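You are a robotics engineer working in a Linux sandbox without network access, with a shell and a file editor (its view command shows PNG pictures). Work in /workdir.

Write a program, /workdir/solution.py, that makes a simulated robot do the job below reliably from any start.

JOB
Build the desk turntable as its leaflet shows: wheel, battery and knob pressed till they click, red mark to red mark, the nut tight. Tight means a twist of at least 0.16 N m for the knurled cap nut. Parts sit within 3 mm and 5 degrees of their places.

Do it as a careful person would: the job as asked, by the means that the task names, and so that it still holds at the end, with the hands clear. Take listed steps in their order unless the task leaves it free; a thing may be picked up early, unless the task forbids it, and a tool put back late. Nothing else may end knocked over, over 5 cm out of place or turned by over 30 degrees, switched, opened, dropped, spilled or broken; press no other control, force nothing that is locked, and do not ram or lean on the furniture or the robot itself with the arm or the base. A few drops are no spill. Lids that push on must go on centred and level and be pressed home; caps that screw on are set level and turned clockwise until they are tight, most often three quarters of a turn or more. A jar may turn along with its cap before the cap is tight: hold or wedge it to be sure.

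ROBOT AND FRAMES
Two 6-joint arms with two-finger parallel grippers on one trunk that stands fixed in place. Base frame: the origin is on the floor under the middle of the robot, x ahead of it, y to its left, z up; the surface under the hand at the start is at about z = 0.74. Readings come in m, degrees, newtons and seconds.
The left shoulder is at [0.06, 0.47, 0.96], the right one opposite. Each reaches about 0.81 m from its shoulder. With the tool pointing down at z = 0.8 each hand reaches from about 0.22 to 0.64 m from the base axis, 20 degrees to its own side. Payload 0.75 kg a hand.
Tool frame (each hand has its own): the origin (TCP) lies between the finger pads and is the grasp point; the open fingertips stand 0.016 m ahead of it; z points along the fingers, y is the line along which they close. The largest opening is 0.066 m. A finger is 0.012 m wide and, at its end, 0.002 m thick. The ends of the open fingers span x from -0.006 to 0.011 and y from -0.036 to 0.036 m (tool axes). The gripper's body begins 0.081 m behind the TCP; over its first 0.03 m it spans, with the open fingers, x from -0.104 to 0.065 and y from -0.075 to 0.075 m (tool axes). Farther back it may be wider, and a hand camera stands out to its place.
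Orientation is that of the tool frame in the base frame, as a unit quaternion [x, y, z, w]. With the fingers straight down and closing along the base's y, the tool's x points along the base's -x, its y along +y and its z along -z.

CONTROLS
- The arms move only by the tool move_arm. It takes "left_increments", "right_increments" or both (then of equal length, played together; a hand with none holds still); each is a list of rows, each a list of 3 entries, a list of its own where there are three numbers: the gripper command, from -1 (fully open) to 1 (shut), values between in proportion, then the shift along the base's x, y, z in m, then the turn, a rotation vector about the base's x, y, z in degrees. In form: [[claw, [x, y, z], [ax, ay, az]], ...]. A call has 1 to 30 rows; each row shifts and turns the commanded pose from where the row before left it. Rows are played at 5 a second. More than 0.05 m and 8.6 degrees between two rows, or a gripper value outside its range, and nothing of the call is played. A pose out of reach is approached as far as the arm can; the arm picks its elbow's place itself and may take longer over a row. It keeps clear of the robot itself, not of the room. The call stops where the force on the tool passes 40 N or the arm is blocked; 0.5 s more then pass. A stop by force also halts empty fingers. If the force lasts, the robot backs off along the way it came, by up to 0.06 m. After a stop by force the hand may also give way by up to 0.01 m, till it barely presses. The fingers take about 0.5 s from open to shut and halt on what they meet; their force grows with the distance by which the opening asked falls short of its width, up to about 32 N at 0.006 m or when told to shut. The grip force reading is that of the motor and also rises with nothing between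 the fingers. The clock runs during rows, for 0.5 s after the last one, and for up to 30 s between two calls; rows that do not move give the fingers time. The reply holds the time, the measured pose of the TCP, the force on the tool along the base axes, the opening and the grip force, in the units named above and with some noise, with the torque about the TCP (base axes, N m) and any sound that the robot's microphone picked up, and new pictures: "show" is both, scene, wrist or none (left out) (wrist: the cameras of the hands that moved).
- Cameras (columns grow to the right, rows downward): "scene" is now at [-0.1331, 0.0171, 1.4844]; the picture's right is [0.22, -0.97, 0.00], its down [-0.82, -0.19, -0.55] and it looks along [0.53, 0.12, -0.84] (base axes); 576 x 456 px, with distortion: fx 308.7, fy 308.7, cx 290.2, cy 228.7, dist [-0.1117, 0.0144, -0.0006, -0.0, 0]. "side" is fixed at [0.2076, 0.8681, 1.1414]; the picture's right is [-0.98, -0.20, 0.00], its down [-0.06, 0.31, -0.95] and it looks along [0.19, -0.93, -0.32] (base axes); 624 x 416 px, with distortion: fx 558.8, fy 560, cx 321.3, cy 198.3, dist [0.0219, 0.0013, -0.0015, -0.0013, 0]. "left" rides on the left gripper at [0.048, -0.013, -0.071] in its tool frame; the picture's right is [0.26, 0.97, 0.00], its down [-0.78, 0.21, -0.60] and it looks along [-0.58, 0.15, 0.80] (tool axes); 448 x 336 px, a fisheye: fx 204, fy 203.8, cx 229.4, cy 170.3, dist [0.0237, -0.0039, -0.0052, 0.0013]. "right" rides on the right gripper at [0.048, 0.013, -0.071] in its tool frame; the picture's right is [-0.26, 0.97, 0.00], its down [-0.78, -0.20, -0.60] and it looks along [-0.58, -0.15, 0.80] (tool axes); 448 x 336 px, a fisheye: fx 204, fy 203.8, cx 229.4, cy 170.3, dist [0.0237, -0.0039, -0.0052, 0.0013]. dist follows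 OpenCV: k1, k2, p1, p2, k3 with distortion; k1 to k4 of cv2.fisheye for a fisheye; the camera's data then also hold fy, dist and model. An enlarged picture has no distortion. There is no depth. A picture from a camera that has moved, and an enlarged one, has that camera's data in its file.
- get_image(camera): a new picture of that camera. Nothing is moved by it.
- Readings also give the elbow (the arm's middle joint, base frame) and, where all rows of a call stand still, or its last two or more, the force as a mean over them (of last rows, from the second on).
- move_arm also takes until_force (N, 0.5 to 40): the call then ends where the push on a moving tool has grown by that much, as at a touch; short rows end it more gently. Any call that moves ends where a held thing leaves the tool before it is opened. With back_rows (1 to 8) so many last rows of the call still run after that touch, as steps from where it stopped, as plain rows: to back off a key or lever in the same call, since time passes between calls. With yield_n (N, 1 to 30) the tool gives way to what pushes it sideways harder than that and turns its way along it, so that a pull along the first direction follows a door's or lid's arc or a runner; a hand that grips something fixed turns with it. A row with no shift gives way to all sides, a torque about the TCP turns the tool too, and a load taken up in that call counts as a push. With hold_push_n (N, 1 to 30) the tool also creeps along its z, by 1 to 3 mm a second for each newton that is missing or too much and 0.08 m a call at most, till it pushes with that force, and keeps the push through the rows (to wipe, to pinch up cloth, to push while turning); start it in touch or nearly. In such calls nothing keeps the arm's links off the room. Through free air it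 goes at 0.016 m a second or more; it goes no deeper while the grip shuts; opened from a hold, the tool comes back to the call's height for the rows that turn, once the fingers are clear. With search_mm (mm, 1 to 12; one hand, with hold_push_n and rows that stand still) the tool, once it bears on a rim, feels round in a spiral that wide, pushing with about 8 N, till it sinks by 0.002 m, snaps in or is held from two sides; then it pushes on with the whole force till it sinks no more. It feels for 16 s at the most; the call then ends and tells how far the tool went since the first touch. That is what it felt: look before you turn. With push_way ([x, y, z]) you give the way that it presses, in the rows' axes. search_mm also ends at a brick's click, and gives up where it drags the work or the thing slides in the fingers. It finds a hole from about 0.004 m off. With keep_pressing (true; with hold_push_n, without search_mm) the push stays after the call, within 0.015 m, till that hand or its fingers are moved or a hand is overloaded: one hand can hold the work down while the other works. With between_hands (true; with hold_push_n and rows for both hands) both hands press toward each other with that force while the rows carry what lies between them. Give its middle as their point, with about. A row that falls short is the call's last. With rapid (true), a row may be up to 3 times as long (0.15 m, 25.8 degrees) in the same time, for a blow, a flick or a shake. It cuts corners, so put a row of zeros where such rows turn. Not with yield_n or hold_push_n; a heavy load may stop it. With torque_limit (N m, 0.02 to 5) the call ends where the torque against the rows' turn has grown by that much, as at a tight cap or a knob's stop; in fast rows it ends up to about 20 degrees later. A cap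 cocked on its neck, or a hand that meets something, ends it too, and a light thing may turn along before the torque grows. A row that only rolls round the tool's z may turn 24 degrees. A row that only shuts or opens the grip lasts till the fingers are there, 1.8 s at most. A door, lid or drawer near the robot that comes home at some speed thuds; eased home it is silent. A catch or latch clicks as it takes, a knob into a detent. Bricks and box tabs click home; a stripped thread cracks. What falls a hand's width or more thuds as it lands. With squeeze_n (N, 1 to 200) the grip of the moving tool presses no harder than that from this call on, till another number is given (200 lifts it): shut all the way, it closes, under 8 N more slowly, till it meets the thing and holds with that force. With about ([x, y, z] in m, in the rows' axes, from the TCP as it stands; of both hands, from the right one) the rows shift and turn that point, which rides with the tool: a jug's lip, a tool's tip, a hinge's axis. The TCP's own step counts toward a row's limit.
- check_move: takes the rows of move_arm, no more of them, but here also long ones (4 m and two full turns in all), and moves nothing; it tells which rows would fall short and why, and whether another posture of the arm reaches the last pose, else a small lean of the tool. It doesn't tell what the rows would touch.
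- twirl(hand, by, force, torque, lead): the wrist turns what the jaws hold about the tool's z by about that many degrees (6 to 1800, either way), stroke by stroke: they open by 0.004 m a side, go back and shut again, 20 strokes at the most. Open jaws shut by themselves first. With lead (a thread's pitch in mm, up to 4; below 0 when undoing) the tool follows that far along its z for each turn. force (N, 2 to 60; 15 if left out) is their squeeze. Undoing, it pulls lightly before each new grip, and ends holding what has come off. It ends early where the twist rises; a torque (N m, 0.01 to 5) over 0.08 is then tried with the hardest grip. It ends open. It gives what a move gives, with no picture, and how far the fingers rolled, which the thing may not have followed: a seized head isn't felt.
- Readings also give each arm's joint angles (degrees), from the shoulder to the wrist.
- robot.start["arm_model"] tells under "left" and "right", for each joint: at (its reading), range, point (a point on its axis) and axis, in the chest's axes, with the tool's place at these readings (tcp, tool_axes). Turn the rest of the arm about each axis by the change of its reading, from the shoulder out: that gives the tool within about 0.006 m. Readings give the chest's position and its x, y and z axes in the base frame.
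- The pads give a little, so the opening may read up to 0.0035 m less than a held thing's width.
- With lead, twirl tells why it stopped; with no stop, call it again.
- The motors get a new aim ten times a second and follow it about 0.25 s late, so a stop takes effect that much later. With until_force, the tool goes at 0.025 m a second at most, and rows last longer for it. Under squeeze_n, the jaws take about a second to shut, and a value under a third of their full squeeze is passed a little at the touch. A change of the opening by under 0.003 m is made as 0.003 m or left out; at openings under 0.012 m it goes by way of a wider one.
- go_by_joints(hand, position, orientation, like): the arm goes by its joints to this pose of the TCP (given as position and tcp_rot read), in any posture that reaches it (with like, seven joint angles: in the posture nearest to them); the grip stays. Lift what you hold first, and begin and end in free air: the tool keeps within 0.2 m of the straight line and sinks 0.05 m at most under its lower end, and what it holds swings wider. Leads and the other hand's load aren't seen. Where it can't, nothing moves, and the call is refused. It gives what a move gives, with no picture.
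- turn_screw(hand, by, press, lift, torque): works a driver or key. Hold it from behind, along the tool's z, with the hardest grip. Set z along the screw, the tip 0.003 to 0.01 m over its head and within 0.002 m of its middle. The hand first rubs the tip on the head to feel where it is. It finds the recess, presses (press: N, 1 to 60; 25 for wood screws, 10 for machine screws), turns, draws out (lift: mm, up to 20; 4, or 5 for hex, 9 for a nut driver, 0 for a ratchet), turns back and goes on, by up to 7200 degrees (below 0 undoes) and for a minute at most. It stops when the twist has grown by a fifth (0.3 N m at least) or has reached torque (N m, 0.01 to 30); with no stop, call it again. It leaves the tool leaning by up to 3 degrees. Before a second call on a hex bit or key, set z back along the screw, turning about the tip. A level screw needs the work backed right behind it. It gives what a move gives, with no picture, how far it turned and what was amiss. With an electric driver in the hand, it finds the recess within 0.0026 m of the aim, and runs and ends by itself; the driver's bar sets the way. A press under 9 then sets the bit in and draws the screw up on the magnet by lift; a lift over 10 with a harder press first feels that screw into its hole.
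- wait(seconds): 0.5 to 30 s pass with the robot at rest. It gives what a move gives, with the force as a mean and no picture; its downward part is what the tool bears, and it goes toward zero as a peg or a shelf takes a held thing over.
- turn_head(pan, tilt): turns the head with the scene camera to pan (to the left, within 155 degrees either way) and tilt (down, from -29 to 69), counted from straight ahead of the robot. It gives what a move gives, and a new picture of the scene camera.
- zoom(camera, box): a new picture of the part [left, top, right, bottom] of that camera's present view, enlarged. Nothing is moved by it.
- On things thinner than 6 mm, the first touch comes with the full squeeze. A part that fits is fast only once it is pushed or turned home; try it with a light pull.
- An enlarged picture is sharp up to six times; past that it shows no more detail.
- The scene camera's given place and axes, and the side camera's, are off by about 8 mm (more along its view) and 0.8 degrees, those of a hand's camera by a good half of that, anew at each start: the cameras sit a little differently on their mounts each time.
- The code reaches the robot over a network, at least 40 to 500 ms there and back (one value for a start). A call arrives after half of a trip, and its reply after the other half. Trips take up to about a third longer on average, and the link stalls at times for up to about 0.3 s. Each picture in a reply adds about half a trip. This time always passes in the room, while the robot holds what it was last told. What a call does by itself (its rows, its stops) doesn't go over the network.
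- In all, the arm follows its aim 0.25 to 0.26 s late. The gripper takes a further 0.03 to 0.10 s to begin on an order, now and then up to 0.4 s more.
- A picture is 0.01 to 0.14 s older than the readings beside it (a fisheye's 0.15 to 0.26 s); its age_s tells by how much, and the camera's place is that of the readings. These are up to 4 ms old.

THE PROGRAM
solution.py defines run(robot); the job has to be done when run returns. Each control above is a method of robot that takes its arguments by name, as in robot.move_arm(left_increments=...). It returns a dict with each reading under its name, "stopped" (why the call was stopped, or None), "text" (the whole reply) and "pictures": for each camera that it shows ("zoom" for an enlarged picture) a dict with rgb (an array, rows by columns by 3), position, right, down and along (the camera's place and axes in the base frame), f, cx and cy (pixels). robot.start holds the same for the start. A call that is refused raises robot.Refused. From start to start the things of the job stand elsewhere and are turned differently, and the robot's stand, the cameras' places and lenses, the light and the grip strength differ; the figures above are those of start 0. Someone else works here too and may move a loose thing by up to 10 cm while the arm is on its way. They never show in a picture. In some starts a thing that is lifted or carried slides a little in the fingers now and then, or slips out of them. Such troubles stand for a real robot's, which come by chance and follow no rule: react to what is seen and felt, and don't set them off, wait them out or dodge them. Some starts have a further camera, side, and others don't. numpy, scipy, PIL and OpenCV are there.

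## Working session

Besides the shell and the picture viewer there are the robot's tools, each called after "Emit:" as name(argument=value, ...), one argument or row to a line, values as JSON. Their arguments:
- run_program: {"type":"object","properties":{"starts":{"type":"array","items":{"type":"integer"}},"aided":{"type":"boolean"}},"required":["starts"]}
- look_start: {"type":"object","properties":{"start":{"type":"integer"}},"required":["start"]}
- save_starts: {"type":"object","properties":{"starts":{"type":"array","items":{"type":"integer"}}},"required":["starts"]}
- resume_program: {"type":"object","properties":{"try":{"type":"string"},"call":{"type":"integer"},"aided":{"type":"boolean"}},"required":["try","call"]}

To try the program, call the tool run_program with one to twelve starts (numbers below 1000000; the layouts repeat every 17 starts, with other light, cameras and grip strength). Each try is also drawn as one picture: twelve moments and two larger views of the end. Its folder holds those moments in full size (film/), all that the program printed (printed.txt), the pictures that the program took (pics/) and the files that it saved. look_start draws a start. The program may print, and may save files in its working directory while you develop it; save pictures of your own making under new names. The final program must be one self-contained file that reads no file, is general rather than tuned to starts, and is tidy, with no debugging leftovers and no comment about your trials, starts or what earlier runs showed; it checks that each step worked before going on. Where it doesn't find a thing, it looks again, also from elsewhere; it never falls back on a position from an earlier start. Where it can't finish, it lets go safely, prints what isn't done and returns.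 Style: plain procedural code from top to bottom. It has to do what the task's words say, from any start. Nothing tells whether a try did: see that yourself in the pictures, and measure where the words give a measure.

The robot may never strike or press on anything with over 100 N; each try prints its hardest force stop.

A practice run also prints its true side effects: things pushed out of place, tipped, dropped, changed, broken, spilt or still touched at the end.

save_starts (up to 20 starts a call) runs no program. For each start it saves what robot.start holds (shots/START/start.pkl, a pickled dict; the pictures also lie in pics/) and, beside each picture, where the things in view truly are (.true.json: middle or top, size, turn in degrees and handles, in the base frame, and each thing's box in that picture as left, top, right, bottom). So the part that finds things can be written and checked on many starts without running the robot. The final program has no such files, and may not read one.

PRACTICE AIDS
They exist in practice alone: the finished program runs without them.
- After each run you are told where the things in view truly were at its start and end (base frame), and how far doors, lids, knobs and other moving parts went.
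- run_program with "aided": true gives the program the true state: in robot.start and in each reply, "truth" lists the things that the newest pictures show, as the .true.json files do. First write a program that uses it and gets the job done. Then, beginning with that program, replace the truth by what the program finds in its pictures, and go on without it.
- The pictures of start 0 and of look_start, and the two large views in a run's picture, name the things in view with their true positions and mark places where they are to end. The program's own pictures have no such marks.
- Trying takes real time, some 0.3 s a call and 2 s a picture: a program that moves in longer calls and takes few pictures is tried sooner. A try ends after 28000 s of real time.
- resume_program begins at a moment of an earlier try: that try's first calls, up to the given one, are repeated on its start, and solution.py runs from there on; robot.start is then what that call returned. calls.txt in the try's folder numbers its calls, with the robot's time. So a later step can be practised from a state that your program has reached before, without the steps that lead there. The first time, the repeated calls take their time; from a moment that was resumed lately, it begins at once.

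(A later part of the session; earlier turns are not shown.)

```bash
cd /workdir && cat src/6_*.py src/7_*.py src/9_*.py
```

```text
# ---------------------------------------------------------------- planning

PINCH = np.array([2.5, 0.0, 11.0])   # where the pads take hold, in the tool's frame
PLAY = 13.0                          # how much wider than a part the jaws open round it
SLANTWISE = 7                        # the cost of a grip across a roller's corner
ROUND = ('roller', 'bearing', 'wheel', 'platter', 'nut', 'knob')


def spins(count):
    return np.array([turn(2, a) for a in np.arange(count) * 360 / count])


# The turns that leave a part as good as it was.
SYMMETRIES = {kind: spins(24 if kind in ROUND else 4 if kind == 'motor' else 1) for kind in SHAPES}
SYMMETRIES['roller'] = np.concatenate([spins(24), turn(1, 180) @ spins(24)])

# Where a part may be pinched (the fingers close along y of that frame), its width there, and what that costs.
HOLDS = {
    'base': [(shift(SPINDLE + z * UP) @ S, width, cost) for z, width, cost in ((53, 10, 0), (62, 36, 20)) for S in spins(12)],
    'roller': [(np.eye(4), 24, 0), (turn(0, 90), 25.4, 1)] + [(turn(0, a), 25.4, SLANTWISE) for a in (30, -30, 60, -60)],
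    'motor': [(shift(18 * UP), 28, 0)] + [(shift(38 * UP) @ turn(2, a), 5, 3) for a in (22.5, 45, 67.5)],
    'bearing': [(shift(16 * UP), 26, 0)],
    'wheel': [(shift(9.5 * UP), 30, 0)],
    'platter': [(shift(20 * UP), 36, 0)],
    'nut': [(shift([-1.5, 0, 10]), 28, 0)],
    'guard': [(shift(53 * UP) @ S, width, cost) for S, width, cost in zip(spins(4), (40, 12) * 2, (0.5, 0) * 2)],
    'knob': [(shift(12 * UP), 22, 0)],
    'battery': [(shift(18 * UP) @ S, width, 0) for S, width in zip(spins(4), (50, 22) * 2)]
    + [(shift(15 * UP) @ turn(0, a), 30, 0) for a in (90, -90)],
}

# A grip is the tool's pose in the part's frame, the part's width, and the grip's cost.
GRIPS = {kind: [(H @ turn(1, pitch) @ shift(-PINCH), width, cost) for H, width, cost in holds
                for pitch in np.arange(0, 360, 7.5)] for kind, holds in HOLDS.items()}


def hand_points(opening):
    """Points over the fingers, the hand's camera and the face of the gripper's body."""
    finger = [[x, opening / 2 + y, z] for z in np.r_[17, np.arange(13, -81, -6)]
              for x in np.linspace(np.interp(z, [-45, -35, 17], [-24, -20, -2.5]),
                                   np.interp(z, [-45, -30, 17], [28, 21, 7.8]), 4 if z > -10 else 8)
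              for y in (np.interp(z, [-35, 17], [5, 0]), np.interp(z, [-35, 17], [26, 2]))]
    body = [[x, y, -78] for x in np.linspace(-107, 68, 21) for y in np.linspace(-78, 78, 19) if abs(x) < 40 or abs(y) < 40]
    camera = [[x, y, -61] for x in (38, 48, 58) for y in np.linspace(-24, 24, 7)]
    return np.concatenate([finger, np.array(finger) * [1, -1, 1], body, camera])


def relief(solids):
    """The height of the solids' tops over each cell of the table."""
    heights = np.full(GROUND.shape[:2], TABLE, 'f4')
    for normals, distances, middle, radius in solids:
        (top, left), (bottom, right) = cell_of(middle - radius), cell_of(middle + radius)
        box = np.s_[top:bottom + 1, left:right + 1]
        rise = np.where(np.abs(normals[:, 2]) < 1e-4, 1e-4, normals[:, 2])
        z = (distances + 1 - GROUND[box][..., :2] @ normals[:, :2].T) / rise
        roof, floor = z[..., rise > 0].min(-1), z[..., rise < 0].max(-1)
        heights[box] = np.maximum(heights[box], np.where(roof > floor, roof, 0))
    return heights


def reliefs(but):
    """The heights round a part that is to be handled, with no margin and with two wider ones."""
    heights = relief(obstacles(but) + WORLD['leaflet'])
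    return [cv2.dilate(heights, cv2.getStructuringElement(cv2.MORPH_ELLIPSE, (size, size))) for size in (1, 5, 9)]


def body_gap(tools):
    """How much room the hand has before the robot's own stand at each tool pose."""
    balls = np.array([[x, side * y, z, r] for x, y, z, r in ((0, 11, -153, 91), (2, 21, -70, 101), (-115, 18, -110, 49))
                      for side in (1, -1)])
    middles = balls[:, :3] @ tools[:, :3, :3].transpose(0, 2, 1) + tools[:, None, :3, 3]
    return (norm(np.maximum(middles[..., [0, 2]] - [131, 803], 0), axis=2) - balls[:, 3]).min(1)


def strain(hand, kind, tools, slack=0):
    """How awkward each tool pose is for the arm with such a part; infinite where it is out of reach.
    The platter is too heavy for a stretched arm. A pose like one that has not worked costs more."""
    _, upper, elbow, roll, pitch, spin = np.abs(inverse(hand, tools) - ARMS[hand]['zero']).T
    tilt = np.degrees(np.arccos(np.clip(-tools[:, 2, 2], -1, 1)))
    gap = body_gap(tools)
    lever = norm((tools[:, :3, 3] - shoulder(hand))[:, :2], axis=1) * (kind == 'platter')
    cost = ((tilt / 40) ** 2 + (roll / 120) ** 2 + (spin / 160) ** 4 + 15 * tools[:, 2, 1] ** 2
            + sum(np.maximum([(upper - 62) / 4, (70 - elbow) / 25, (35 - pitch) / 20, (20 - gap) / 7,
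                              (lever - 580) / 40], 0) ** 2))
    for T in ARMS[hand]['setbacks']:
        cost += 3 * ((norm(tools[:, :3, 3] - T[:3, 3], axis=1) < 25) & (norm(tools[:, :3, :3] - T[:3, :3], axis=(1, 2)) < 0.5))
    margin = np.min([(69.5 - upper) * 3, (elbow - 32) / 2, 150 - elbow, 120 - roll, (pitch - 15) * 3, 115 - pitch,
                     (160 - spin) / 3, gap, (685 - lever) / 3], 0)
    return np.where(margin > -slack, cost, np.inf)


def crowding(tools, width, heights):
    """How near the open hand comes to other things at each tool pose; infinite where it would touch."""
    points = hand_points(min(width + PLAY, WIDEST)) @ tools[:, :3, :3].transpose(0, 2, 1) + tools[:, None, :3, 3]
    cells = cell_of(points)
    touch, near, nearish = [(points[..., 2] < level[cells] + gap).any(1) for level, gap in zip(heights, (0.5, 1.5, 2))]
    return np.where(touch, np.inf, 2 * near + 0.5 * nearish)


def levelled(kind, X):
    """A round part's pose, turned about its axis so that its y lies level."""
    if kind not in ROUND or abs(X[2, 2]) > 0.99:
        return X
    y = unit(np.cross(UP, X[:3, 2]))
    return pose(np.c_[np.cross(y, X[:3, 2]), y, X[:3, 2]], X[:3, 3])


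def options(kind, X, heights, seating=False):
    """For each hand and grip: the least cost of holding the part at pose X, and the tool's pose for it.
    Seating takes a steeper tool and no slantwise grip, and the base's far end has to show beside the platter."""
    grips, widths, costs = map(np.array, zip(*GRIPS[kind]))
    tools = levelled(kind, X) @ SYMMETRIES[kind] @ grips[:, None]
    most_tilt = 61 if not seating else 3 if kind == 'nut' else 47
    usable = (-tools[..., 2, 2] > np.cos(np.radians(most_tilt))) & (np.abs(tools[..., 2, 1]) < 0.3)
    usable[(costs == SLANTWISE) & seating] = False
    cost = np.full((2,) + usable.shape, np.inf)
    if usable.any():
        cost[:, usable] = [strain(hand, kind, tools[usable]) for hand in SIDE]
    for width in set(widths):
        chosen = np.isfinite(cost).any(0) & (widths == width)[:, None]
        cost[:, chosen] += crowding(tools[chosen], width, heights)
    if seating and kind == 'platter':
        cost += 3 * (tools[..., :3, 0] @ X[:3, 0]) ** 2
    return (cost.min(2) + costs).ravel(), tools[np.arange(len(grips)), cost.argmin(2)].reshape(-1, 4, 4)


def free_spots(name, heights, shunned):
    """A few places with room for the part and the fingers, spread over the arms' easy reach."""
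    kind = kind_of(name)
    own = relief(moved(SHAPES[kind], THINGS[name])['solids']) > TABLE if name in THINGS else False
    free = (heights[0] <= TABLE) & ((WORLD['bare'] > 0) | own) & ~shunned
    room = cv2.distanceTransform(free.astype('u1'), cv2.DIST_L2, 5) * CELL - SIZES[kind] + 10 * (kind == 'guard')
    cost = np.where(room > 8, np.maximum(36 - room, 0) * 8, np.inf)
    spots = []
    for x, y in ((300, 0), (310, 200), (310, -200), (430, 200), (430, -200), (460, 0)):
        total = cost + norm(GROUND[..., :2] - [x, y], axis=2)
        best = np.unravel_index(total.argmin(), total.shape)
        if np.isfinite(total[best]):
            spots.append(GROUND[best])
    return spots


def waypoints(name, X, heights, shunned):
    """The poses in which the part, now at pose X, could be set down for the time being."""
    kind = kind_of(name)
    rests = RESTS[kind][:2 if kind == 'roller' else 1]
    if kind == 'battery':
        rests = [(turn(1, angle), 360) for angle in (-90, 0, 90)]
    elif kind in ROUND and kind != 'roller' and X[2, 2] < -0.5:
        rests += RESTS[kind][2:]
    return [resting(kind, rest, yaw, x, y) for x, y, _ in free_spots(name, heights, shunned) for rest, period in rests
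            for yaw in np.arange(0, period or 1, 30)]


def unready(kind, X):
    """The cost of seating a part straight from pose X: the battery is first stood up, so that its mark can be seen."""
    return np.inf if kind == 'battery' and X[2, 2] < 0.9 else 0


def plan(name, seat, shunned=None):
    """The next move that takes a part toward its seat; with cells to shun, out of them to a place on the way.
    Returns the hand, the grip, the tool's poses at both ends, and the place on the table unless it is the seat."""
    kind, heights = kind_of(name), reliefs(but=name)
    pick, pick_tools = options(kind, THINGS[name], heights)
    put, put_tools = options(kind, seat, heights, seating=True)
    ends = [(put + (unready(kind, THINGS[name]) if shunned is None else np.inf), put_tools, None)]
    if np.min(pick + ends[0][0]) > 5 and kind != 'base':
        places = waypoints(name, THINGS[name], heights, np.zeros(heights[0].shape, bool) if shunned is None else shunned)
        stops = [options(kind, X, heights) for X in places]
        costs = np.array([cost for cost, _ in stops]).reshape(-1, len(put))
        onward = direct = np.array([put + unready(kind, X) for X in places]).reshape(costs.shape)
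        for _ in range(4):
            remaining = np.minimum((costs + onward).min(1), 60) + 3
            onward = np.minimum(direct, (costs + remaining[:, None]).min(0, initial=np.inf))
        ends += [(cost + rest, tools, X) for (cost, tools), rest, X in zip(stops, remaining, places)]
    cost, tools, place = min(ends, key=lambda end: np.min(pick + end[0]))
    best = np.argmin(pick + cost)
    if not np.isfinite(pick + cost)[best]:
        return None
    hand, grip = divmod(best, len(GRIPS[kind]))
    return {'hand': list(SIDE)[hand], 'grip': GRIPS[kind][grip][0], 'width': GRIPS[kind][grip][1],
            'pick': pick_tools[best], 'put': tools[best], 'place': place, 'cost': (pick + cost)[best]}


def footprint(poses, margin):
    """The cells that the base sweeps between these poses."""
    rim = np.concatenate([apply(X, rectangle(250 + 2 * margin, 150 + 2 * margin, 0, r=12 + margin)) for X in poses])
    hull = cv2.convexHull(np.c_[cell_of(rim)[::-1]].astype('i4'))
    return cv2.fillConvexPoly(np.zeros(GROUND.shape[:2], 'u1'), hull, 1) > 0


def in_the_way(cells):
    return [name for name, X in THINGS.items()
            if name != 'base' and cells[cell_of(corners(kind_of(name), X))].any()]


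def awkwardness(X):
    """How hard the seats of a base at pose X are to reach for the nearer arm, the nut's above all,
    and how hard it is for one arm to bring the platter."""
    seats = np.array([apply(X, seat[:3, 3]) for _, seat in STEPS])
    reaches = np.array([norm((seats - shoulder(hand))[:, :2], axis=1) for hand in SIDE])
    spindle = reaches[:, [kind for kind, _ in STEPS].index('nut')]
    platter = [norm((THINGS['platter'][:3, 3] - shoulder(hand))[:2]) if 'platter' in THINGS else 0 for hand in SIDE]
    return (np.sum((np.maximum(reaches.min(0) - 530, 0) / 50) ** 2) + (max(spindle.min() - 530, 0) / 15) ** 2
            + max(np.maximum(spindle, platter).min() - 600, 0) / 15)


def corridor(X, Y):
    return footprint([X, Y], 2) | footprint([twisted(X, offset(Y, X) * 0.3, X[:3, 3]), Y], 12)


def choose_stand():
    """Where the base should stand: in easy reach, at the end of a straight way with little in it."""
    X = THINGS['base']
    tolls = {'platter': 8, 'guard': 2, **dict.fromkeys(WORLD['stuck'], 30), 'holder': 100}
    trials = [(awkwardness(X) - 2, X)]
    for x in range(310, 480, 15):
        for y in range(-120, 200, 15):
            Y = pose(X[:3, :3], [x, y, X[2, 3]])
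            if WORLD['area'][footprint([Y], 20)].all():
                toll = sum(tolls.get(name, 1) for name in in_the_way(corridor(X, Y)))
                trials.append((awkwardness(Y) + toll + norm((Y - X)[:2, 3]) / 150, Y))
    return min(trials, key=lambda trial: trial[0])[1]


# ---------------------------------------------------------------- calibration

def find_fingers(robot, hand):
    """Finds where the hand's camera truly sits from the fingers' outlines at three openings."""
    arm = ARMS[hand]
    views = []
    for opening in (34, 50, WIDEST):
        set_jaws(robot, hand, opening, 4)
        view = zoom(robot, hand, (112, 84, 336, 252))
        view.update(camera=arm['eye'], blinds=[], shape=fingers_shape(arm['opening']))
        view['shape']['solids'] = []
        views.append(view)
    trials = []
    for depth in (-10, -5, 0, 5, 10):
        X = slide(views[-1]['shape'], shift(arm['eye'][:3, 2] * depth), views[-1], 14, shrink=3, level=False)[1]
        X = fit(views[-1]['shape'], X, views[-1:], [5, 5, 5, 0.2, 0.2, 0.2], reaches=(16, 10, 6, 4))[0]
        trials.append(fit(views[-1]['shape'], X, views, [4, 4, 4, 0.4, 0.4, 0.4], reaches=(6, 4, 3), expected=np.eye(4)))
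    X, quality = best_of(trials)
    eye = inv(X) @ arm['eye']
    arm['eye fix'], arm['eye'] = arm['eye fix'] @ inv(arm['eye']) @ eye, eye
    return quality


def solve_zeros(sightings, base):
    """Finds the joints' zero errors and the base's pose from sightings of the base. Returns the worst misfit too."""
    def misfits(x):
        zeros, X = {'left': x[:6], 'right': x[6:12]}, on_table(*x[12:15]) @ shift(UP * x[15])
        errors = [offset(forward(hand, q + zeros[hand]) @ FLANGE, X @ tool) for hand, q, tool in sightings]
        priors = np.r_[x[:12] / np.tile([1, 1, 1, 4, 4, 4], 2), (x[12:14] - base[:2, 3]) / 12, x[15] / 2]
        return np.r_[np.ravel(np.array(errors) * [1, 1, 1, 4, 4, 4]), priors]

    result = least_squares(misfits, np.r_[np.zeros(12), base[:2, 3], heading(base[:, 0]), 0])
    ARMS['left']['zero'], ARMS['right']['zero'] = result.x[:6], result.x[6:12]
    return on_table(*result.x[12:15]) @ shift(UP * result.x[15]), np.abs(result.fun[:6 * len(sightings)]).max()


def sight_base(view, X, radius, blinds=()):
    """The base's pose in a hand's view, sought within radius of X, and how well it fits."""
    shape, freedom = shape_of('base'), (30, 30, 30, 5, 5, 5)
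    trials = []
    for yaw in (0, -5, 5):
        start = slide(shape, X @ turn(2, yaw), view, radius, blinds, 4, level=False)[1]
        trials.append(fit(shape, start, [view], freedom, blinds, (16, 8, 4, 3, 3)))
        if trials[-1][1] > 0.7:
            break
    return best_of(trials)


def calibrate(robot):
    """Calibrates the fingers, the joints and the head camera by views of the base. Tells whether they agree."""
    seen, sightings = THINGS['base'], []
    for hand in SIDE:
        for k, (swing, tilt, distance) in enumerate([(0, 10, 350), (-35, 15, 290), (0, 25, 360), (35, 15, 290)]):
            centre = apply(THINGS['base'], 14 * UP)
            travel(robot, hand, viewpoint(hand, centre, swing, tilt, distance))
            if k == 0 and find_fingers(robot, hand) < 0.7:
                return False
            view = look(robot, hand, centre, 170)
            X, quality = sight_base(view, THINGS['base'], 50)
            if quality < 0.55:
                return False
            sightings.append((hand, ARMS[hand]['joints'], inv(X) @ view['tool']))
            THINGS['base'], misfit = solve_zeros(sightings, seen)
        park(robot, hand)
    view = look(robot, 'scene', apply(seen, 14 * UP), 130)
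    X, quality = fit(SHAPES['base'], seen, [view], (10, 10, 10, 0.6, 0.6, 0.6), reaches=(8, 4, 3, 3))
    if quality < 0.55 or misfit > 4:
        return False
    WORLD['head fix'] = inv(view['given']) @ THINGS['base'] @ inv(X) @ view['camera']
    return True



# ---------------------------------------------------------------- the job

PATIENCE = 16   # moves in a row that may pass without a further part being fitted


def wake(robot):
    WORLD.update({'done': {}, 'doubts': {}, 'clicks': 0, 'gazes': 0, 'in vain': {}, 'stuck': [],
                  'head fix': np.eye(4), 'calibrated': False})
    for hand in SIDE:
        ARMS[hand] = {'zero': np.zeros(6), 'trim': np.zeros(6), 'claw': -1, 'part': None, 'setbacks': [],
                      'eye fix': np.eye(4), 'lens': robot.start['pictures'][hand]}
    note(robot.start)
    for hand, arm in ARMS.items():
        arm.update(eye=inv(tool_pose(hand)) @ camera_pose(arm['lens']), command=arm['read'])
        jump(robot, hand, PARKED)
    shift_gaze(robot)


def steps_due():
    return [step for step in range(len(STEPS)) if step not in WORLD['done']]


def make_room(robot, name, seat):
    """Looks closely at a part that no grip seems to suit. If still none does, moves one of its neighbours away."""
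    kind = kind_of(name)
    middle = middle_of(kind, THINGS[name])
    hand = min(SIDE, key=lambda hand: norm(middle - shoulder(hand)))
    travel(robot, hand, viewpoint(hand, middle, 0, lean(hand, middle) / 3, 220))
    if inspect(robot, hand, name) is None:
        return
    if plan(name, THINGS['base'] @ seat):
        return advance(robot, name, steps_due()[0])
    near = norm((GROUND - middle)[..., :2], axis=2) < SIZES[kind] + 40
    if not clear(robot, [other for other in in_the_way(near) if other != name], THINGS['base'], near):
        shift_gaze(robot)


def fit_next_part(robot):
    """Moves the part that is due toward its seat; one that lies nowhere may be in its seat already.
    What the platter will cover is checked before, and the guard at the end."""
    step = steps_due()[0]
    kind, seat = STEPS[step]
    names = [name for name in THINGS if kind_of(name) == kind]
    moves = {name: move for name in names if (move := plan(name, THINGS['base'] @ seat))}
    if moves:
        advance(robot, min(moves, key=lambda name: moves[name]['cost']), step)
    elif names:
        make_room(robot, names[0], seat)
    elif kind != 'nut':
        WORLD['done'][step] = next(name for name in missing() if kind_of(name) == kind)
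        audit(robot, [step])
    due = [STEPS[step][0] for step in steps_due()]
    if step in WORLD['done'] and due[:1] in (['platter'], []):
        audit(robot, [step for step in WORLD['done'] if STEPS[step][0] in (('roller', 'bearing') if due else ('guard',))])


def next_move(robot):
    """Looks over the table and does the one thing that is due."""
    survey(robot)
    for hand in SIDE:
        if ARMS[hand]['part']:
            return put_aside(robot, hand)
    wanted = ['base'] + [STEPS[step][0] for step in steps_due()[:None if WORLD['gazes'] < 2 else 1] if WORLD['calibrated']]
    if any(kind_of(name) in wanted for name in missing()):
        shift_gaze(robot)
        survey(robot)
        if WORLD['calibrated']:
            look_around(robot, wanted)
    if 'base' not in THINGS:
        return
    if not WORLD['calibrated']:
        WORLD['calibrated'] = calibrate(robot)
        return THINGS.clear()
    stand = choose_stand() if awkwardness(THINGS['base']) > 3 else THINGS['base']
    if stand is THINGS['base'] or not plan('base', stand):
        return fit_next_part(robot)
    way = corridor(THINGS['base'], stand)
    names = [name for name in in_the_way(way) if name not in WORLD['stuck']]
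    if not names:
        pull_base(robot, stand)
    elif not clear(robot, names, stand, way | footprint([stand], 25)):
        WORLD['stuck'] += names


def run(robot):
    wake(robot)
    most, idle = 0, 0
    while steps_due() and idle < PATIENCE:
        try:
            next_move(robot)
        except Exception as error:
            print('A move was broken off:', repr(error))
        idle = 0 if len(WORLD['done']) > most else idle + 1
        most = max(most, len(WORLD['done']))
    for hand in SIDE:
        if ARMS[hand]['part']:
            put_aside(robot, hand)
        park(robot, hand)
    faults = [*filter(None, WORLD['doubts'].values()), *[f'the {STEPS[step][0]} is not fitted' for step in steps_due()]]
    print('Not done: ' + '; '.join(faults) + '.' if faults else 'The turntable is built.')
```

```bash
cd /workdir && cat src/8_*.py
```

```text
# ---------------------------------------------------------------- picking and carrying

HOVER = 45.0


def nearest_alike(kind, goal, X):
    """The pose as good as the goal that a part reaches from pose X by the least turn."""
    if kind not in ROUND:
        return max(goal @ SYMMETRIES[kind], key=lambda Y: np.trace(Y[:3, :3].T @ X[:3, :3]))
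    axis = goal[:3, 2] * (-1 if kind == 'roller' and goal[:3, 2] @ X[:3, 2] < 0 else 1)
    return pose(Rotation.align_vectors([axis], [X[:3, 2]])[0].as_matrix() @ X[:3, :3], goal[:3, 3])


def refine(name, view, radius):
    """A lying thing's pose in a hand's view, sought within radius of where it was, and how well it fits."""
    shape, X, blinds = shape_of(kind_of(name)), THINGS[name], obstacles(but=name)
    start = slide(shape, X, view, radius, blinds, 3)[1]
    return best_of(fit(shape, Y, [view], (6, 6, 1, 1, 1, 10), blinds, (12, 6, 4, 3)) for Y in (X, start))


def inspect(robot, hand, name):
    """Brings the places of a thing and its neighbours up to date by the hand's camera.
    Returns how much lower than the table the arm sees them, or None if the thing is not there."""
    kind = kind_of(name)
    middle = middle_of(kind, THINGS[name])
    view = look(robot, hand, middle, SIZES[kind] + 45)
    seen = [name]
    for other in [other for other in THINGS if other != name]:
        if norm(middle_of(kind_of(other), THINGS[other]) - middle) < SIZES[kind_of(other)] + 45:
            X, quality = refine(other, view, 6)
            if quality > 0.6 and len(outline(SHAPES[kind_of(other)], X, view)[0]) > 80:
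                THINGS[other] = X
                seen.append(other)
    X, quality = refine(name, view, 12)
    if quality < 0.68 and kind not in ('base', 'guard'):
        X, quality = best_of([(X, quality), recognise(kind, view, middle, 20, obstacles(but=name))])
    if quality < 0.5:
        WORLD['in vain'].setdefault(kind, []).append(THINGS.pop(name)[:3, 3])
        return None
    THINGS[name] = read_label(X, view, THINGS[name]) if kind == 'battery' else X
    sink = np.clip(TABLE - min(corners(kind_of(each), THINGS[each])[:, 2].min() for each in seen), 0, 8)
    THINGS.update({each: raised(THINGS[each], sink) for each in seen})
    return sink


def gripping(hand):
    return ARMS[hand]['opening'] > max(ARMS[hand]['width'] - 6, 1)


def held_pose(hand):
    return tool_pose(hand) @ ARMS[hand]['held']


def let_go(robot, hand, rise=HOVER):
    """Opens the jaws where the hand stands and lifts it clear."""
    ARMS[hand]['part'] = None
    set_jaws(robot, hand, ARMS[hand]['width'] + PLAY, 4)
    glide(robot, hand, raised(tool_pose(hand), rise))


def approach(robot, name, seat, shunned):
    """Brings a hand over a thing, ready for its next move. Returns that move, or None."""
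    for _ in range(3):
        move = plan(name, seat, shunned)
        if move is None:
            return None
        hand = move['hand']
        park(robot, OTHER[hand])
        ARMS[hand].update(claw=claw_for(move['width'] + PLAY), width=move['width'])
        if not travel(robot, hand, raised(move['pick'], HOVER)) or (sink := inspect(robot, hand, name)) is None:
            return None
        target = nearest_alike(kind_of(name), THINGS[name], move['pick'] @ inv(move['grip'])) @ move['grip']
        change = offset(target, move['pick'])
        cost = strain(hand, kind_of(name), target[None], slack=3) + crowding(target[None], move['width'], reliefs(but=name))
        if norm(change[:3]) < 20 and norm(change[3:]) < 15 and np.isfinite(cost):
            return {**move, 'pick': raised(target, -sink), 'pose': raised(THINGS[name], -sink)}
    return None


def pick(robot, name, seat, shunned=None):
    """Takes hold of a thing for its next move. Returns that move, or None if it did not work."""
    move = approach(robot, name, seat, shunned)
    if move is None:
        return None
    hand, arm = move['hand'], ARMS[move['hand']]
    if (settle(robot, hand, raised(move['pick'], 22), within=1.5, tries=3) and glide(robot, hand, move['pick'], pace=8)
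            and settle(robot, hand, move['pick'], within=2, tries=1)):
        set_jaws(robot, hand, 0, 5)
        if gripping(hand) and arm['opening'] < move['width'] + 2.5:
            del THINGS[name]
            arm.update(part=name, held=inv(tool_pose(hand)) @ move['pose'], origin=move['pick'])
            arm['held'][1, 3] -= apply(arm['held'] @ move['grip'], PINCH)[1]
            return move
    arm['setbacks'].append(move['pick'])
    let_go(robot, hand)
    return None


def find_held(robot, hand, least=0.35):
    """Brings the pose of the part between the fingers up to date. Tells whether it is there."""
    arm, kind = ARMS[hand], kind_of(ARMS[hand]['part'])
    if not gripping(hand):
        return False
    view = look(robot, hand, middle_of(kind, held_pose(hand)), SIZES[kind] + 8)
    trials = []
    for swing in (0, 15, -15, 30, -30):
        X = view['tool'] @ shift(PINCH) @ turn(1, swing) @ shift(-PINCH) @ arm['held']
        for start, reach in ((X, 12), (slide(SHAPES[kind], X, view, 8, shrink=5, level=False)[1], 24)):
            trials.append(fit(SHAPES[kind], start, [view], (3, 3, 3, 5, 5, 5), (), (reach, 12, 6, 4, 3), X, spacing=6))
        X, quality = best_of(trials)
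        if quality > 0.55:
            break
    if quality > least:
        arm['held'] = inv(view['tool']) @ X
    return quality > least


def tool_for(hand, goal):
    """The tool's pose that puts the held part at the goal."""
    return nearest_alike(kind_of(ARMS[hand]['part']), goal, held_pose(hand)) @ inv(ARMS[hand]['held'])


def set_down(robot, hand, place):
    """Stands the held part on the table."""
    name = ARMS[hand]['part']
    find_held(robot, hand)
    if gripping(hand):
        glide(robot, hand, tool_for(hand, place), pace=8)
        THINGS[name] = nearest_alike(kind_of(name), place, held_pose(hand))
    let_go(robot, hand)


def put_aside(robot, hand):
    """Frees a hand of the part that it still holds; that part is then to be found afresh."""
    arm, name = ARMS[hand], ARMS[hand]['part']
    heights = reliefs(but=name)
    trials = [(arm['origin'] @ arm['held'], -1000, arm['origin'])]
    for X in waypoints(name, held_pose(hand), heights, np.zeros(heights[0].shape, bool)):
        tools = X @ SYMMETRIES[kind_of(name)] @ inv(arm['held'])
        costs = strain(hand, kind_of(name), tools) + crowding(tools, arm['width'], heights)
        trials.append((X, -costs.min(), tools[costs.argmin()]))
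    place, _, tool = best_of(trials)
    if not gripping(hand) or travel(robot, hand, raised(tool, 25)):
        set_down(robot, hand, place)
        THINGS.pop(name, None)


# ---------------------------------------------------------------- fitting

# How high over its seat a part first meets it.
ENTRY = {'roller': 14.5, 'motor': 6.5, 'bearing': 66.7, 'wheel': 9, 'platter': 39.7, 'nut': 9.5, 'guard': 14, 'knob': 12,
         'battery': 6}
CLICKING = ('wheel', 'knob', 'battery')
SWING = 160.0   # how far the wrist rolls either way in a stroke
TIGHT = 0.19    # N m: the twist asked of the nut, with a margin for the noise of its reading


def find_base(robot, hand, seat, blinds):
    """Brings the base's pose up to date by the hand's camera. Returns the view, or None if the base is not there."""
    view = look(robot, hand, apply(THINGS['base'], seat[:3, 3] * [0.7, 0.7, 0] + 20 * UP), 110)
    X, quality = fit(shape_of('base'), THINGS['base'], [view], (4, 4, 4, 1, 1, 2), blinds, (8, 4, 3, 3))
    if quality < 0.6:
        X, quality = best_of([(X, quality), sight_base(view, THINGS['base'], 30, blinds)])
    if quality < 0.45:
        return None
    THINGS['base'] = X
    return view


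def aim(robot, hand, step):
    """The tool's pose that seats the held part, by fresh looks at the part and the base; None if that can't be done."""
    kind, seat = STEPS[step]
    if not find_held(robot, hand) or find_base(robot, hand, seat, moved(SHAPES[kind], held_pose(hand))['solids']) is None:
        return None
    target = tool_for(hand, THINGS['base'] @ seat)
    return target if np.isfinite(strain(hand, kind, target[None], slack=8)) else None


def bear_down(robot, hand, target, pushes):
    """Holds the hand at the target while it pushes with these forces in turn."""
    q = joints_for(hand, target)
    way = np.sign(joints_for(hand, raised(target, -5)) - q)
    play(robot, hand, [command_for(hand, q, way, push) for push in pushes], still=0)


def press(robot, hand, target, force):
    """Pushes down with a force that grows evenly, rocking a little, and eases off again."""
    forces = np.r_[np.arange(2, force, 3), [force] * 4]
    bear_down(robot, hand, target, [apply(turn(2, 90 * k), [1, 0, -f]) for k, f in enumerate(forces)])
    follow(robot, hand, [ARMS[hand]['joints']] * 3)


def press_home(robot, hand, target, kind, clicks):
    """Presses a part that clicks harder and harder until it has, and any other lightly."""
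    for force in (12, 18, 25, 32) if kind in CLICKING else (4,):
        if kind not in CLICKING or WORLD['clicks'] == clicks:
            press(robot, hand, target, force)


def wind_back(robot, hand):
    """Rolls the wrist back to the start of a stroke."""
    roll(robot, hand, SIDE[hand] * ARMS[hand]['joints'][5] - SWING, 23)


def wiggle_in(robot, hand, kind, target):
    """Sets the part on the rim of its seat and circles there under a light push. Tells whether it has sunk in."""
    rim = raised(target, ENTRY[kind] - 1)
    glide(robot, hand, rim, pace=2)
    circling = [apply(turn(2, 60 * k), [f / 2, 0, -f]) for k, f in enumerate(np.linspace(2, 4.5, 20))]
    bear_down(robot, hand, rim, circling + [-4.5 * UP] * 3)
    return height_over(hand, rim) < 0


def lower_in(robot, hand, kind, target):
    """Lowers the part straight into its seat. Tells whether it got past the rim, and the spindle's shoulder."""
    for depth in (6.5, 17) if kind in ('bearing', 'platter') else (6.5,):
        glide(robot, hand, raised(target, ENTRY[kind] - depth), pace=3)
        if height_over(hand, target) > ENTRY[kind] - depth + 3.5:
            return False
    return glide(robot, hand, target, pace=5)


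def start_thread(robot, hand, target):
    """Sets the nut on the spindle and gives it one stroke. Tells whether the thread has drawn it down."""
    glide(robot, hand, raised(target, ENTRY['nut'] - 3), pace=2, push=-UP)
    before = height_over(hand, target)
    roll(robot, hand, SWING + SIDE[hand] * ARMS[hand]['joints'][5], 12)
    return height_over(hand, target) < min(before - 0.6, ENTRY['nut'] - 0.5)


def leaning(target, seat, corner, share, inset, height):
    """The tool's pose that tips the battery onto one of its corners, that far from the pocket's corner."""
    R, (x, y) = seat[:3, :3], corner
    step = np.r_[R @ [-inset * x, -inset * y, height], R @ [-4.5 * y * share, 10 * x * share, 0]]
    return twisted(target, step, apply(seat, [11 * x, 25 * y, 0]))


def hook_in(robot, hand, target, seat, attempt):
    """The battery's pocket has no lead-in: dips one corner in, pushes it into the pocket's corner,
    rights the battery there and presses. Tells whether it went down."""
    clicks, choices = WORLD['clicks'], [(1, 1), (-1, 1), (1, -1), (-1, -1)]
    tools = np.array([leaning(target, seat, corner, 1, 0, 2) for corner in choices])
    costs = strain(hand, 'battery', tools, slack=8) + crowding(tools, ARMS[hand]['width'] - PLAY, reliefs(but=None))
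    corner = choices[np.argsort(costs)[attempt % max(np.isfinite(costs).sum(), 1)]]
    settle(robot, hand, leaning(target, seat, corner, 1, 3, 10), within=1.2, tries=4)
    glide(robot, hand, leaning(target, seat, corner, 1, 3, -1), pace=3)
    path = [joints_for(hand, leaning(target, seat, corner, share, 0, -1)) for share in np.linspace(1, 0, 8)]
    way = np.sign(joints_for(hand, leaning(target, seat, corner, 1, 0, -6)) - path[0]) * [0, 1, 1, 0, 0, 0]
    pushes = [seat[:3, :3] @ [corner[0] * force, corner[1] * force, -2] for force in (0.5, 1, 1.5, 1.8)]
    play(robot, hand, [command_for(hand, path[0], way, push) for push in pushes])
    follow(robot, hand, path, pushes[-1])
    press(robot, hand, target, 15)
    return WORLD['clicks'] > clicks or height_over(hand, target) < 2.5


def insert(robot, hand, step):
    """Lines the held part up over its seat and puts it in. If it lands on the rim, tries again round about,
    allowing for the hand's drift on the way down. Returns the tool's pose at the seat, or None if that fails."""
    (kind, seat), drift = STEPS[step], np.zeros(3)
    for attempt in range(14):
        if kind == 'nut':
            wind_back(robot, hand)
        target = aim(robot, hand, step)
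        if target is None:
            return None
        stray = apply(turn(2, 137.5 * attempt), [0.5 * np.sqrt(max(attempt - 1, 0)), 0, 0])
        over = shift(stray - drift) @ target
        if not settle(robot, hand, raised(over, ENTRY[kind] + 3), within=2 if kind == 'battery' else 0.6, tries=6):
            return None
        if kind == 'battery':
            entered = hook_in(robot, hand, target, THINGS['base'] @ seat, attempt)
        elif kind == 'nut':
            entered = start_thread(robot, hand, over)
        else:
            entered = (attempt == 0 or wiggle_in(robot, hand, kind, over)) and lower_in(robot, hand, kind, over)
            drift += 0.4 * np.clip((tool_pose(hand) - target)[:3, 3] - stray, -2, 2) * [1, 1, 0]
        if entered:
            return target
        glide(robot, hand, raised(over, ENTRY[kind] + 8))
    return None


def check_seat(robot, hand, step):
    """Looks at a part on the base. Returns its pose, or None if it is not seen, and whether it sits in its place."""
    kind, seat = STEPS[step]
    view = find_base(robot, hand, seat, moved(SHAPES[kind], THINGS['base'] @ seat)['solids'])
    if view is None:
        return None, False
    place, blinds = THINGS['base'] @ seat, moved(shape_of('base'), THINGS['base'])['solids']
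    X, quality = best_of(fit(SHAPES[kind], raised(place, height), [view], (1, 1, 5, 4, 4, 4), blinds, (8, 4, 3, 3))
                         for height in (0, 3, 7, 12))
    if quality < 0.4:
        return None, False
    X = read_label(X, view, place) if kind == 'battery' else X
    error = offset(X, nearest_alike(kind, place, X), middle_of(kind, place))
    return X, norm(error[:2]) < 2.2 and -4 < error[2] < 2.3 and norm(error[3:]) < 5


def over_nut(hand, X):
    """The tool's pose for turning the nut at pose X: upright, the fingertips clear of the platter's hub."""
    tips = np.r_[X[:2, 3], max(X[2, 3] + 3, THINGS['base'][2, 3] + 75.5)]
    return nearest_alike('nut', shift(tips) @ UPSIDE_DOWN, tool_pose(hand)) @ shift([-1.5, 0, -17])


def find_nut(robot, hand, X):
    """Looks between the open fingers for the nut at pose X. Tells whether it stands on the spindle."""
    ARMS[hand]['held'] = inv(tool_pose(hand)) @ X
    if not find_held(robot, hand, least=0.5):
        return False
    X = held_pose(hand)
    return 66 < X[2, 3] - THINGS['base'][2, 3] < 86 and angle_between(X[:3, 2], UP) < 10


def grip_nut(robot, hand, seat):
    """Lets go of the nut, rolls back, and takes hold of it again in its middle. Tells whether it is on the spindle."""
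    arm, X = ARMS[hand], held_pose(hand)
    set_jaws(robot, hand, arm['width'] + PLAY, 3)
    wind_back(robot, hand)
    if not find_nut(robot, hand, X):
        glide(robot, hand, raised(tool_pose(hand), 30))
        find_base(robot, hand, seat, ())
        X = THINGS['base'] @ seat
        settle(robot, hand, raised(over_nut(hand, X), 22), within=1.5)
        if not any(find_nut(robot, hand, raised(X, height)) for height in (0, 7)):
            return False
    X = held_pose(hand)
    settle(robot, hand, over_nut(hand, X), within=1, tries=5)
    arm['held'] = inv(tool_pose(hand)) @ X
    arm['held'][1, 3] = 0
    set_jaws(robot, hand, 0, 4)
    return gripping(hand) and arm['opening'] < arm['width'] + 2.5


def twist_nut(robot, hand):
    """Turns the nut on in short steps, bearing down so that the base stays.
    Returns the twist that it takes; that is the peak, since the pads slip from rib to rib."""
    follow(robot, hand, [ARMS[hand]['joints']], push=-4 * UP)
    twists = []
    while len(twists) < 4 and sum(twists[-2:]) < 0.54:
        twists.append(abs(roll(robot, hand, 6, 4)[hand + '_wrist_torque'][2]))
    follow(robot, hand, [ARMS[hand]['joints']] * 2)
    return np.mean(sorted(twists)[-2:])


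def tighten(robot, hand, seat):
    """Screws the nut down, stroke by stroke. Tells whether it is tight; None if it has come off the spindle.
    The twist read at the end of a free stroke is the wrist's own friction."""
    arm, frictions, snug = ARMS[hand], [0.04], False
    for _ in range(15):
        if not any(grip_nut(robot, hand, seat) for _ in range(3)):
            return None
        follow(robot, hand, [arm['joints']], still=0)
        if snug:
            twist = twist_nut(robot, hand) - np.mean(frictions)
            if twist > TIGHT:
                return True
            snug = twist > 0.08
        else:
            stroke = roll(robot, hand, SWING + SIDE[hand] * arm['joints'][5], 12, torque_limit=0.12)
            twist = stroke[hand + '_wrist_torque'][2]
            snug = bool(stroke['stopped']) or abs(twist) > 0.13
            frictions += [] if snug else [twist]
    return False


def tap_home(robot, hand, kind, X, clicks):
    """Presses with the shut fingertips on a part that stands at pose X, not quite home."""
    middle = middle_of(kind, X)
    top = np.r_[middle[:2], corners(kind, X)[:, 2].max()]
    T = pointing(heading(top - shoulder(hand)), lean(hand, top))
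    target = shift(top - apply(T, [2.5, 0, 17])) @ T
    ARMS[hand]['claw'] = claw_for(12)
    travel(robot, hand, raised(target, 8))
    settle(robot, hand, raised(target, 4), within=1.5, tries=2)
    glide(robot, hand, target, pace=3)
    press_home(robot, hand, target, kind, clicks)
    let_go(robot, hand, rise=HOVER + 15)


def audit(robot, steps):
    """Looks at the parts of these steps from aslant, in doubt from both sides.
    One that is out of its place is to be fitted again."""
    doubtful = dict.fromkeys(steps)
    for hand in SIDE:
        if doubtful:
            park(robot, OTHER[hand])
            travel(robot, hand, viewpoint(hand, apply(THINGS['base'], 30 * UP), 0, 25, 260))
        for step in list(doubtful):
            name = WORLD['done'].pop(step)
            doubtful[step], seated = check_seat(robot, hand, step)
            WORLD['done'][step] = name
            if seated:
                del doubtful[step]
    for step, X in doubtful.items():
        name = WORLD['done'].pop(step)
        if X is not None:
            THINGS[name] = X


def click_home(robot, hand, step, clicks):
    """Presses again on a part that has not clicked yet. Tells whether it has then."""
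    for _ in range(2):
        if WORLD['clicks'] == clicks and (X := check_seat(robot, hand, step)[0]) is not None:
            tap_home(robot, hand, STEPS[step][0], X, clicks)
    return WORLD['clicks'] > clicks


def mount(robot, hand, step):
    """Fits the held part and checks it. A part that does not go in stays in the hand."""
    (kind, seat), name, clicks = STEPS[step], ARMS[hand]['part'], WORLD['clicks']
    target = insert(robot, hand, step)
    if target is None:
        return
    if kind == 'nut':
        tight = tighten(robot, hand, seat)
        let_go(robot, hand)
        if tight is not None:
            WORLD['done'][step] = name
            WORLD['doubts'][step] = None if tight else 'the nut is not tight'
        return
    press_home(robot, hand, target, kind, clicks)
    let_go(robot, hand, rise=max(HOVER, ENTRY[kind] + 10))
    if kind in CLICKING:
        fast = click_home(robot, hand, step, clicks)
        WORLD['doubts'][step] = None if fast else f'the {kind} has not clicked'
    else:
        fast = check_seat(robot, hand, step)[1]
    WORLD['done'][step] = name
    if not fast:
        audit(robot, [step])


def advance(robot, name, step, stand=None, shunned=None):
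    """Makes one move with a part: to its seat if that can be done, else to a better place on the table."""
    kind, seat = STEPS[step]
    move = pick(robot, name, (THINGS['base'] if stand is None else stand) @ seat, shunned)
    if move is None:
        return
    hand, arm, place = move['hand'], ARMS[move['hand']], move['place']
    if (glide(robot, hand, raised(tool_pose(hand), 15), pace=6, still=0)
            and travel(robot, hand, raised(move['put'], ENTRY[kind] + 14 if place is None else 25))):
        mount(robot, hand, step) if place is None else set_down(robot, hand, place)
    elif gripping(hand) and norm((tool_pose(hand) - move['pick'])[:2, 3]) < 40:
        arm['setbacks'].append(move['pick'])
        set_down(robot, hand, move['pose'])
    if arm['part'] and gripping(hand):
        arm['setbacks'].append(move['put'])
    elif arm['part']:
        let_go(robot, hand)


def clear(robot, names, stand, shunned):
    """Takes the first of these parts that can be moved out of the shunned cells. Tells whether there was one."""
    for name in names:
        steps = [step for step, (kind, _) in enumerate(STEPS) if kind == kind_of(name)]
        if steps and plan(name, stand @ STEPS[steps[0]][1], shunned):
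            advance(robot, name, steps[0], stand, shunned)
            return True
    return False


def pull_base(robot, stand):
    """Slides the base by its spindle to its new stand."""
    move = pick(robot, 'base', stand)
    if move is not None:
        hand = move['hand']
        here = tool_pose(hand)
        target = shift((stand - held_pose(hand))[:3, 3] * [1, 1, 0]) @ here
        glide(robot, hand, target, pace=8, push=3 * unit((target - here)[:3, 3]))
        follow(robot, hand, [ARMS[hand]['joints']] * 2)
        THINGS['base'] = on_table(*held_pose(hand)[:2, 3], heading(held_pose(hand)[:, 0]))
        let_go(robot, hand, rise=60)
```

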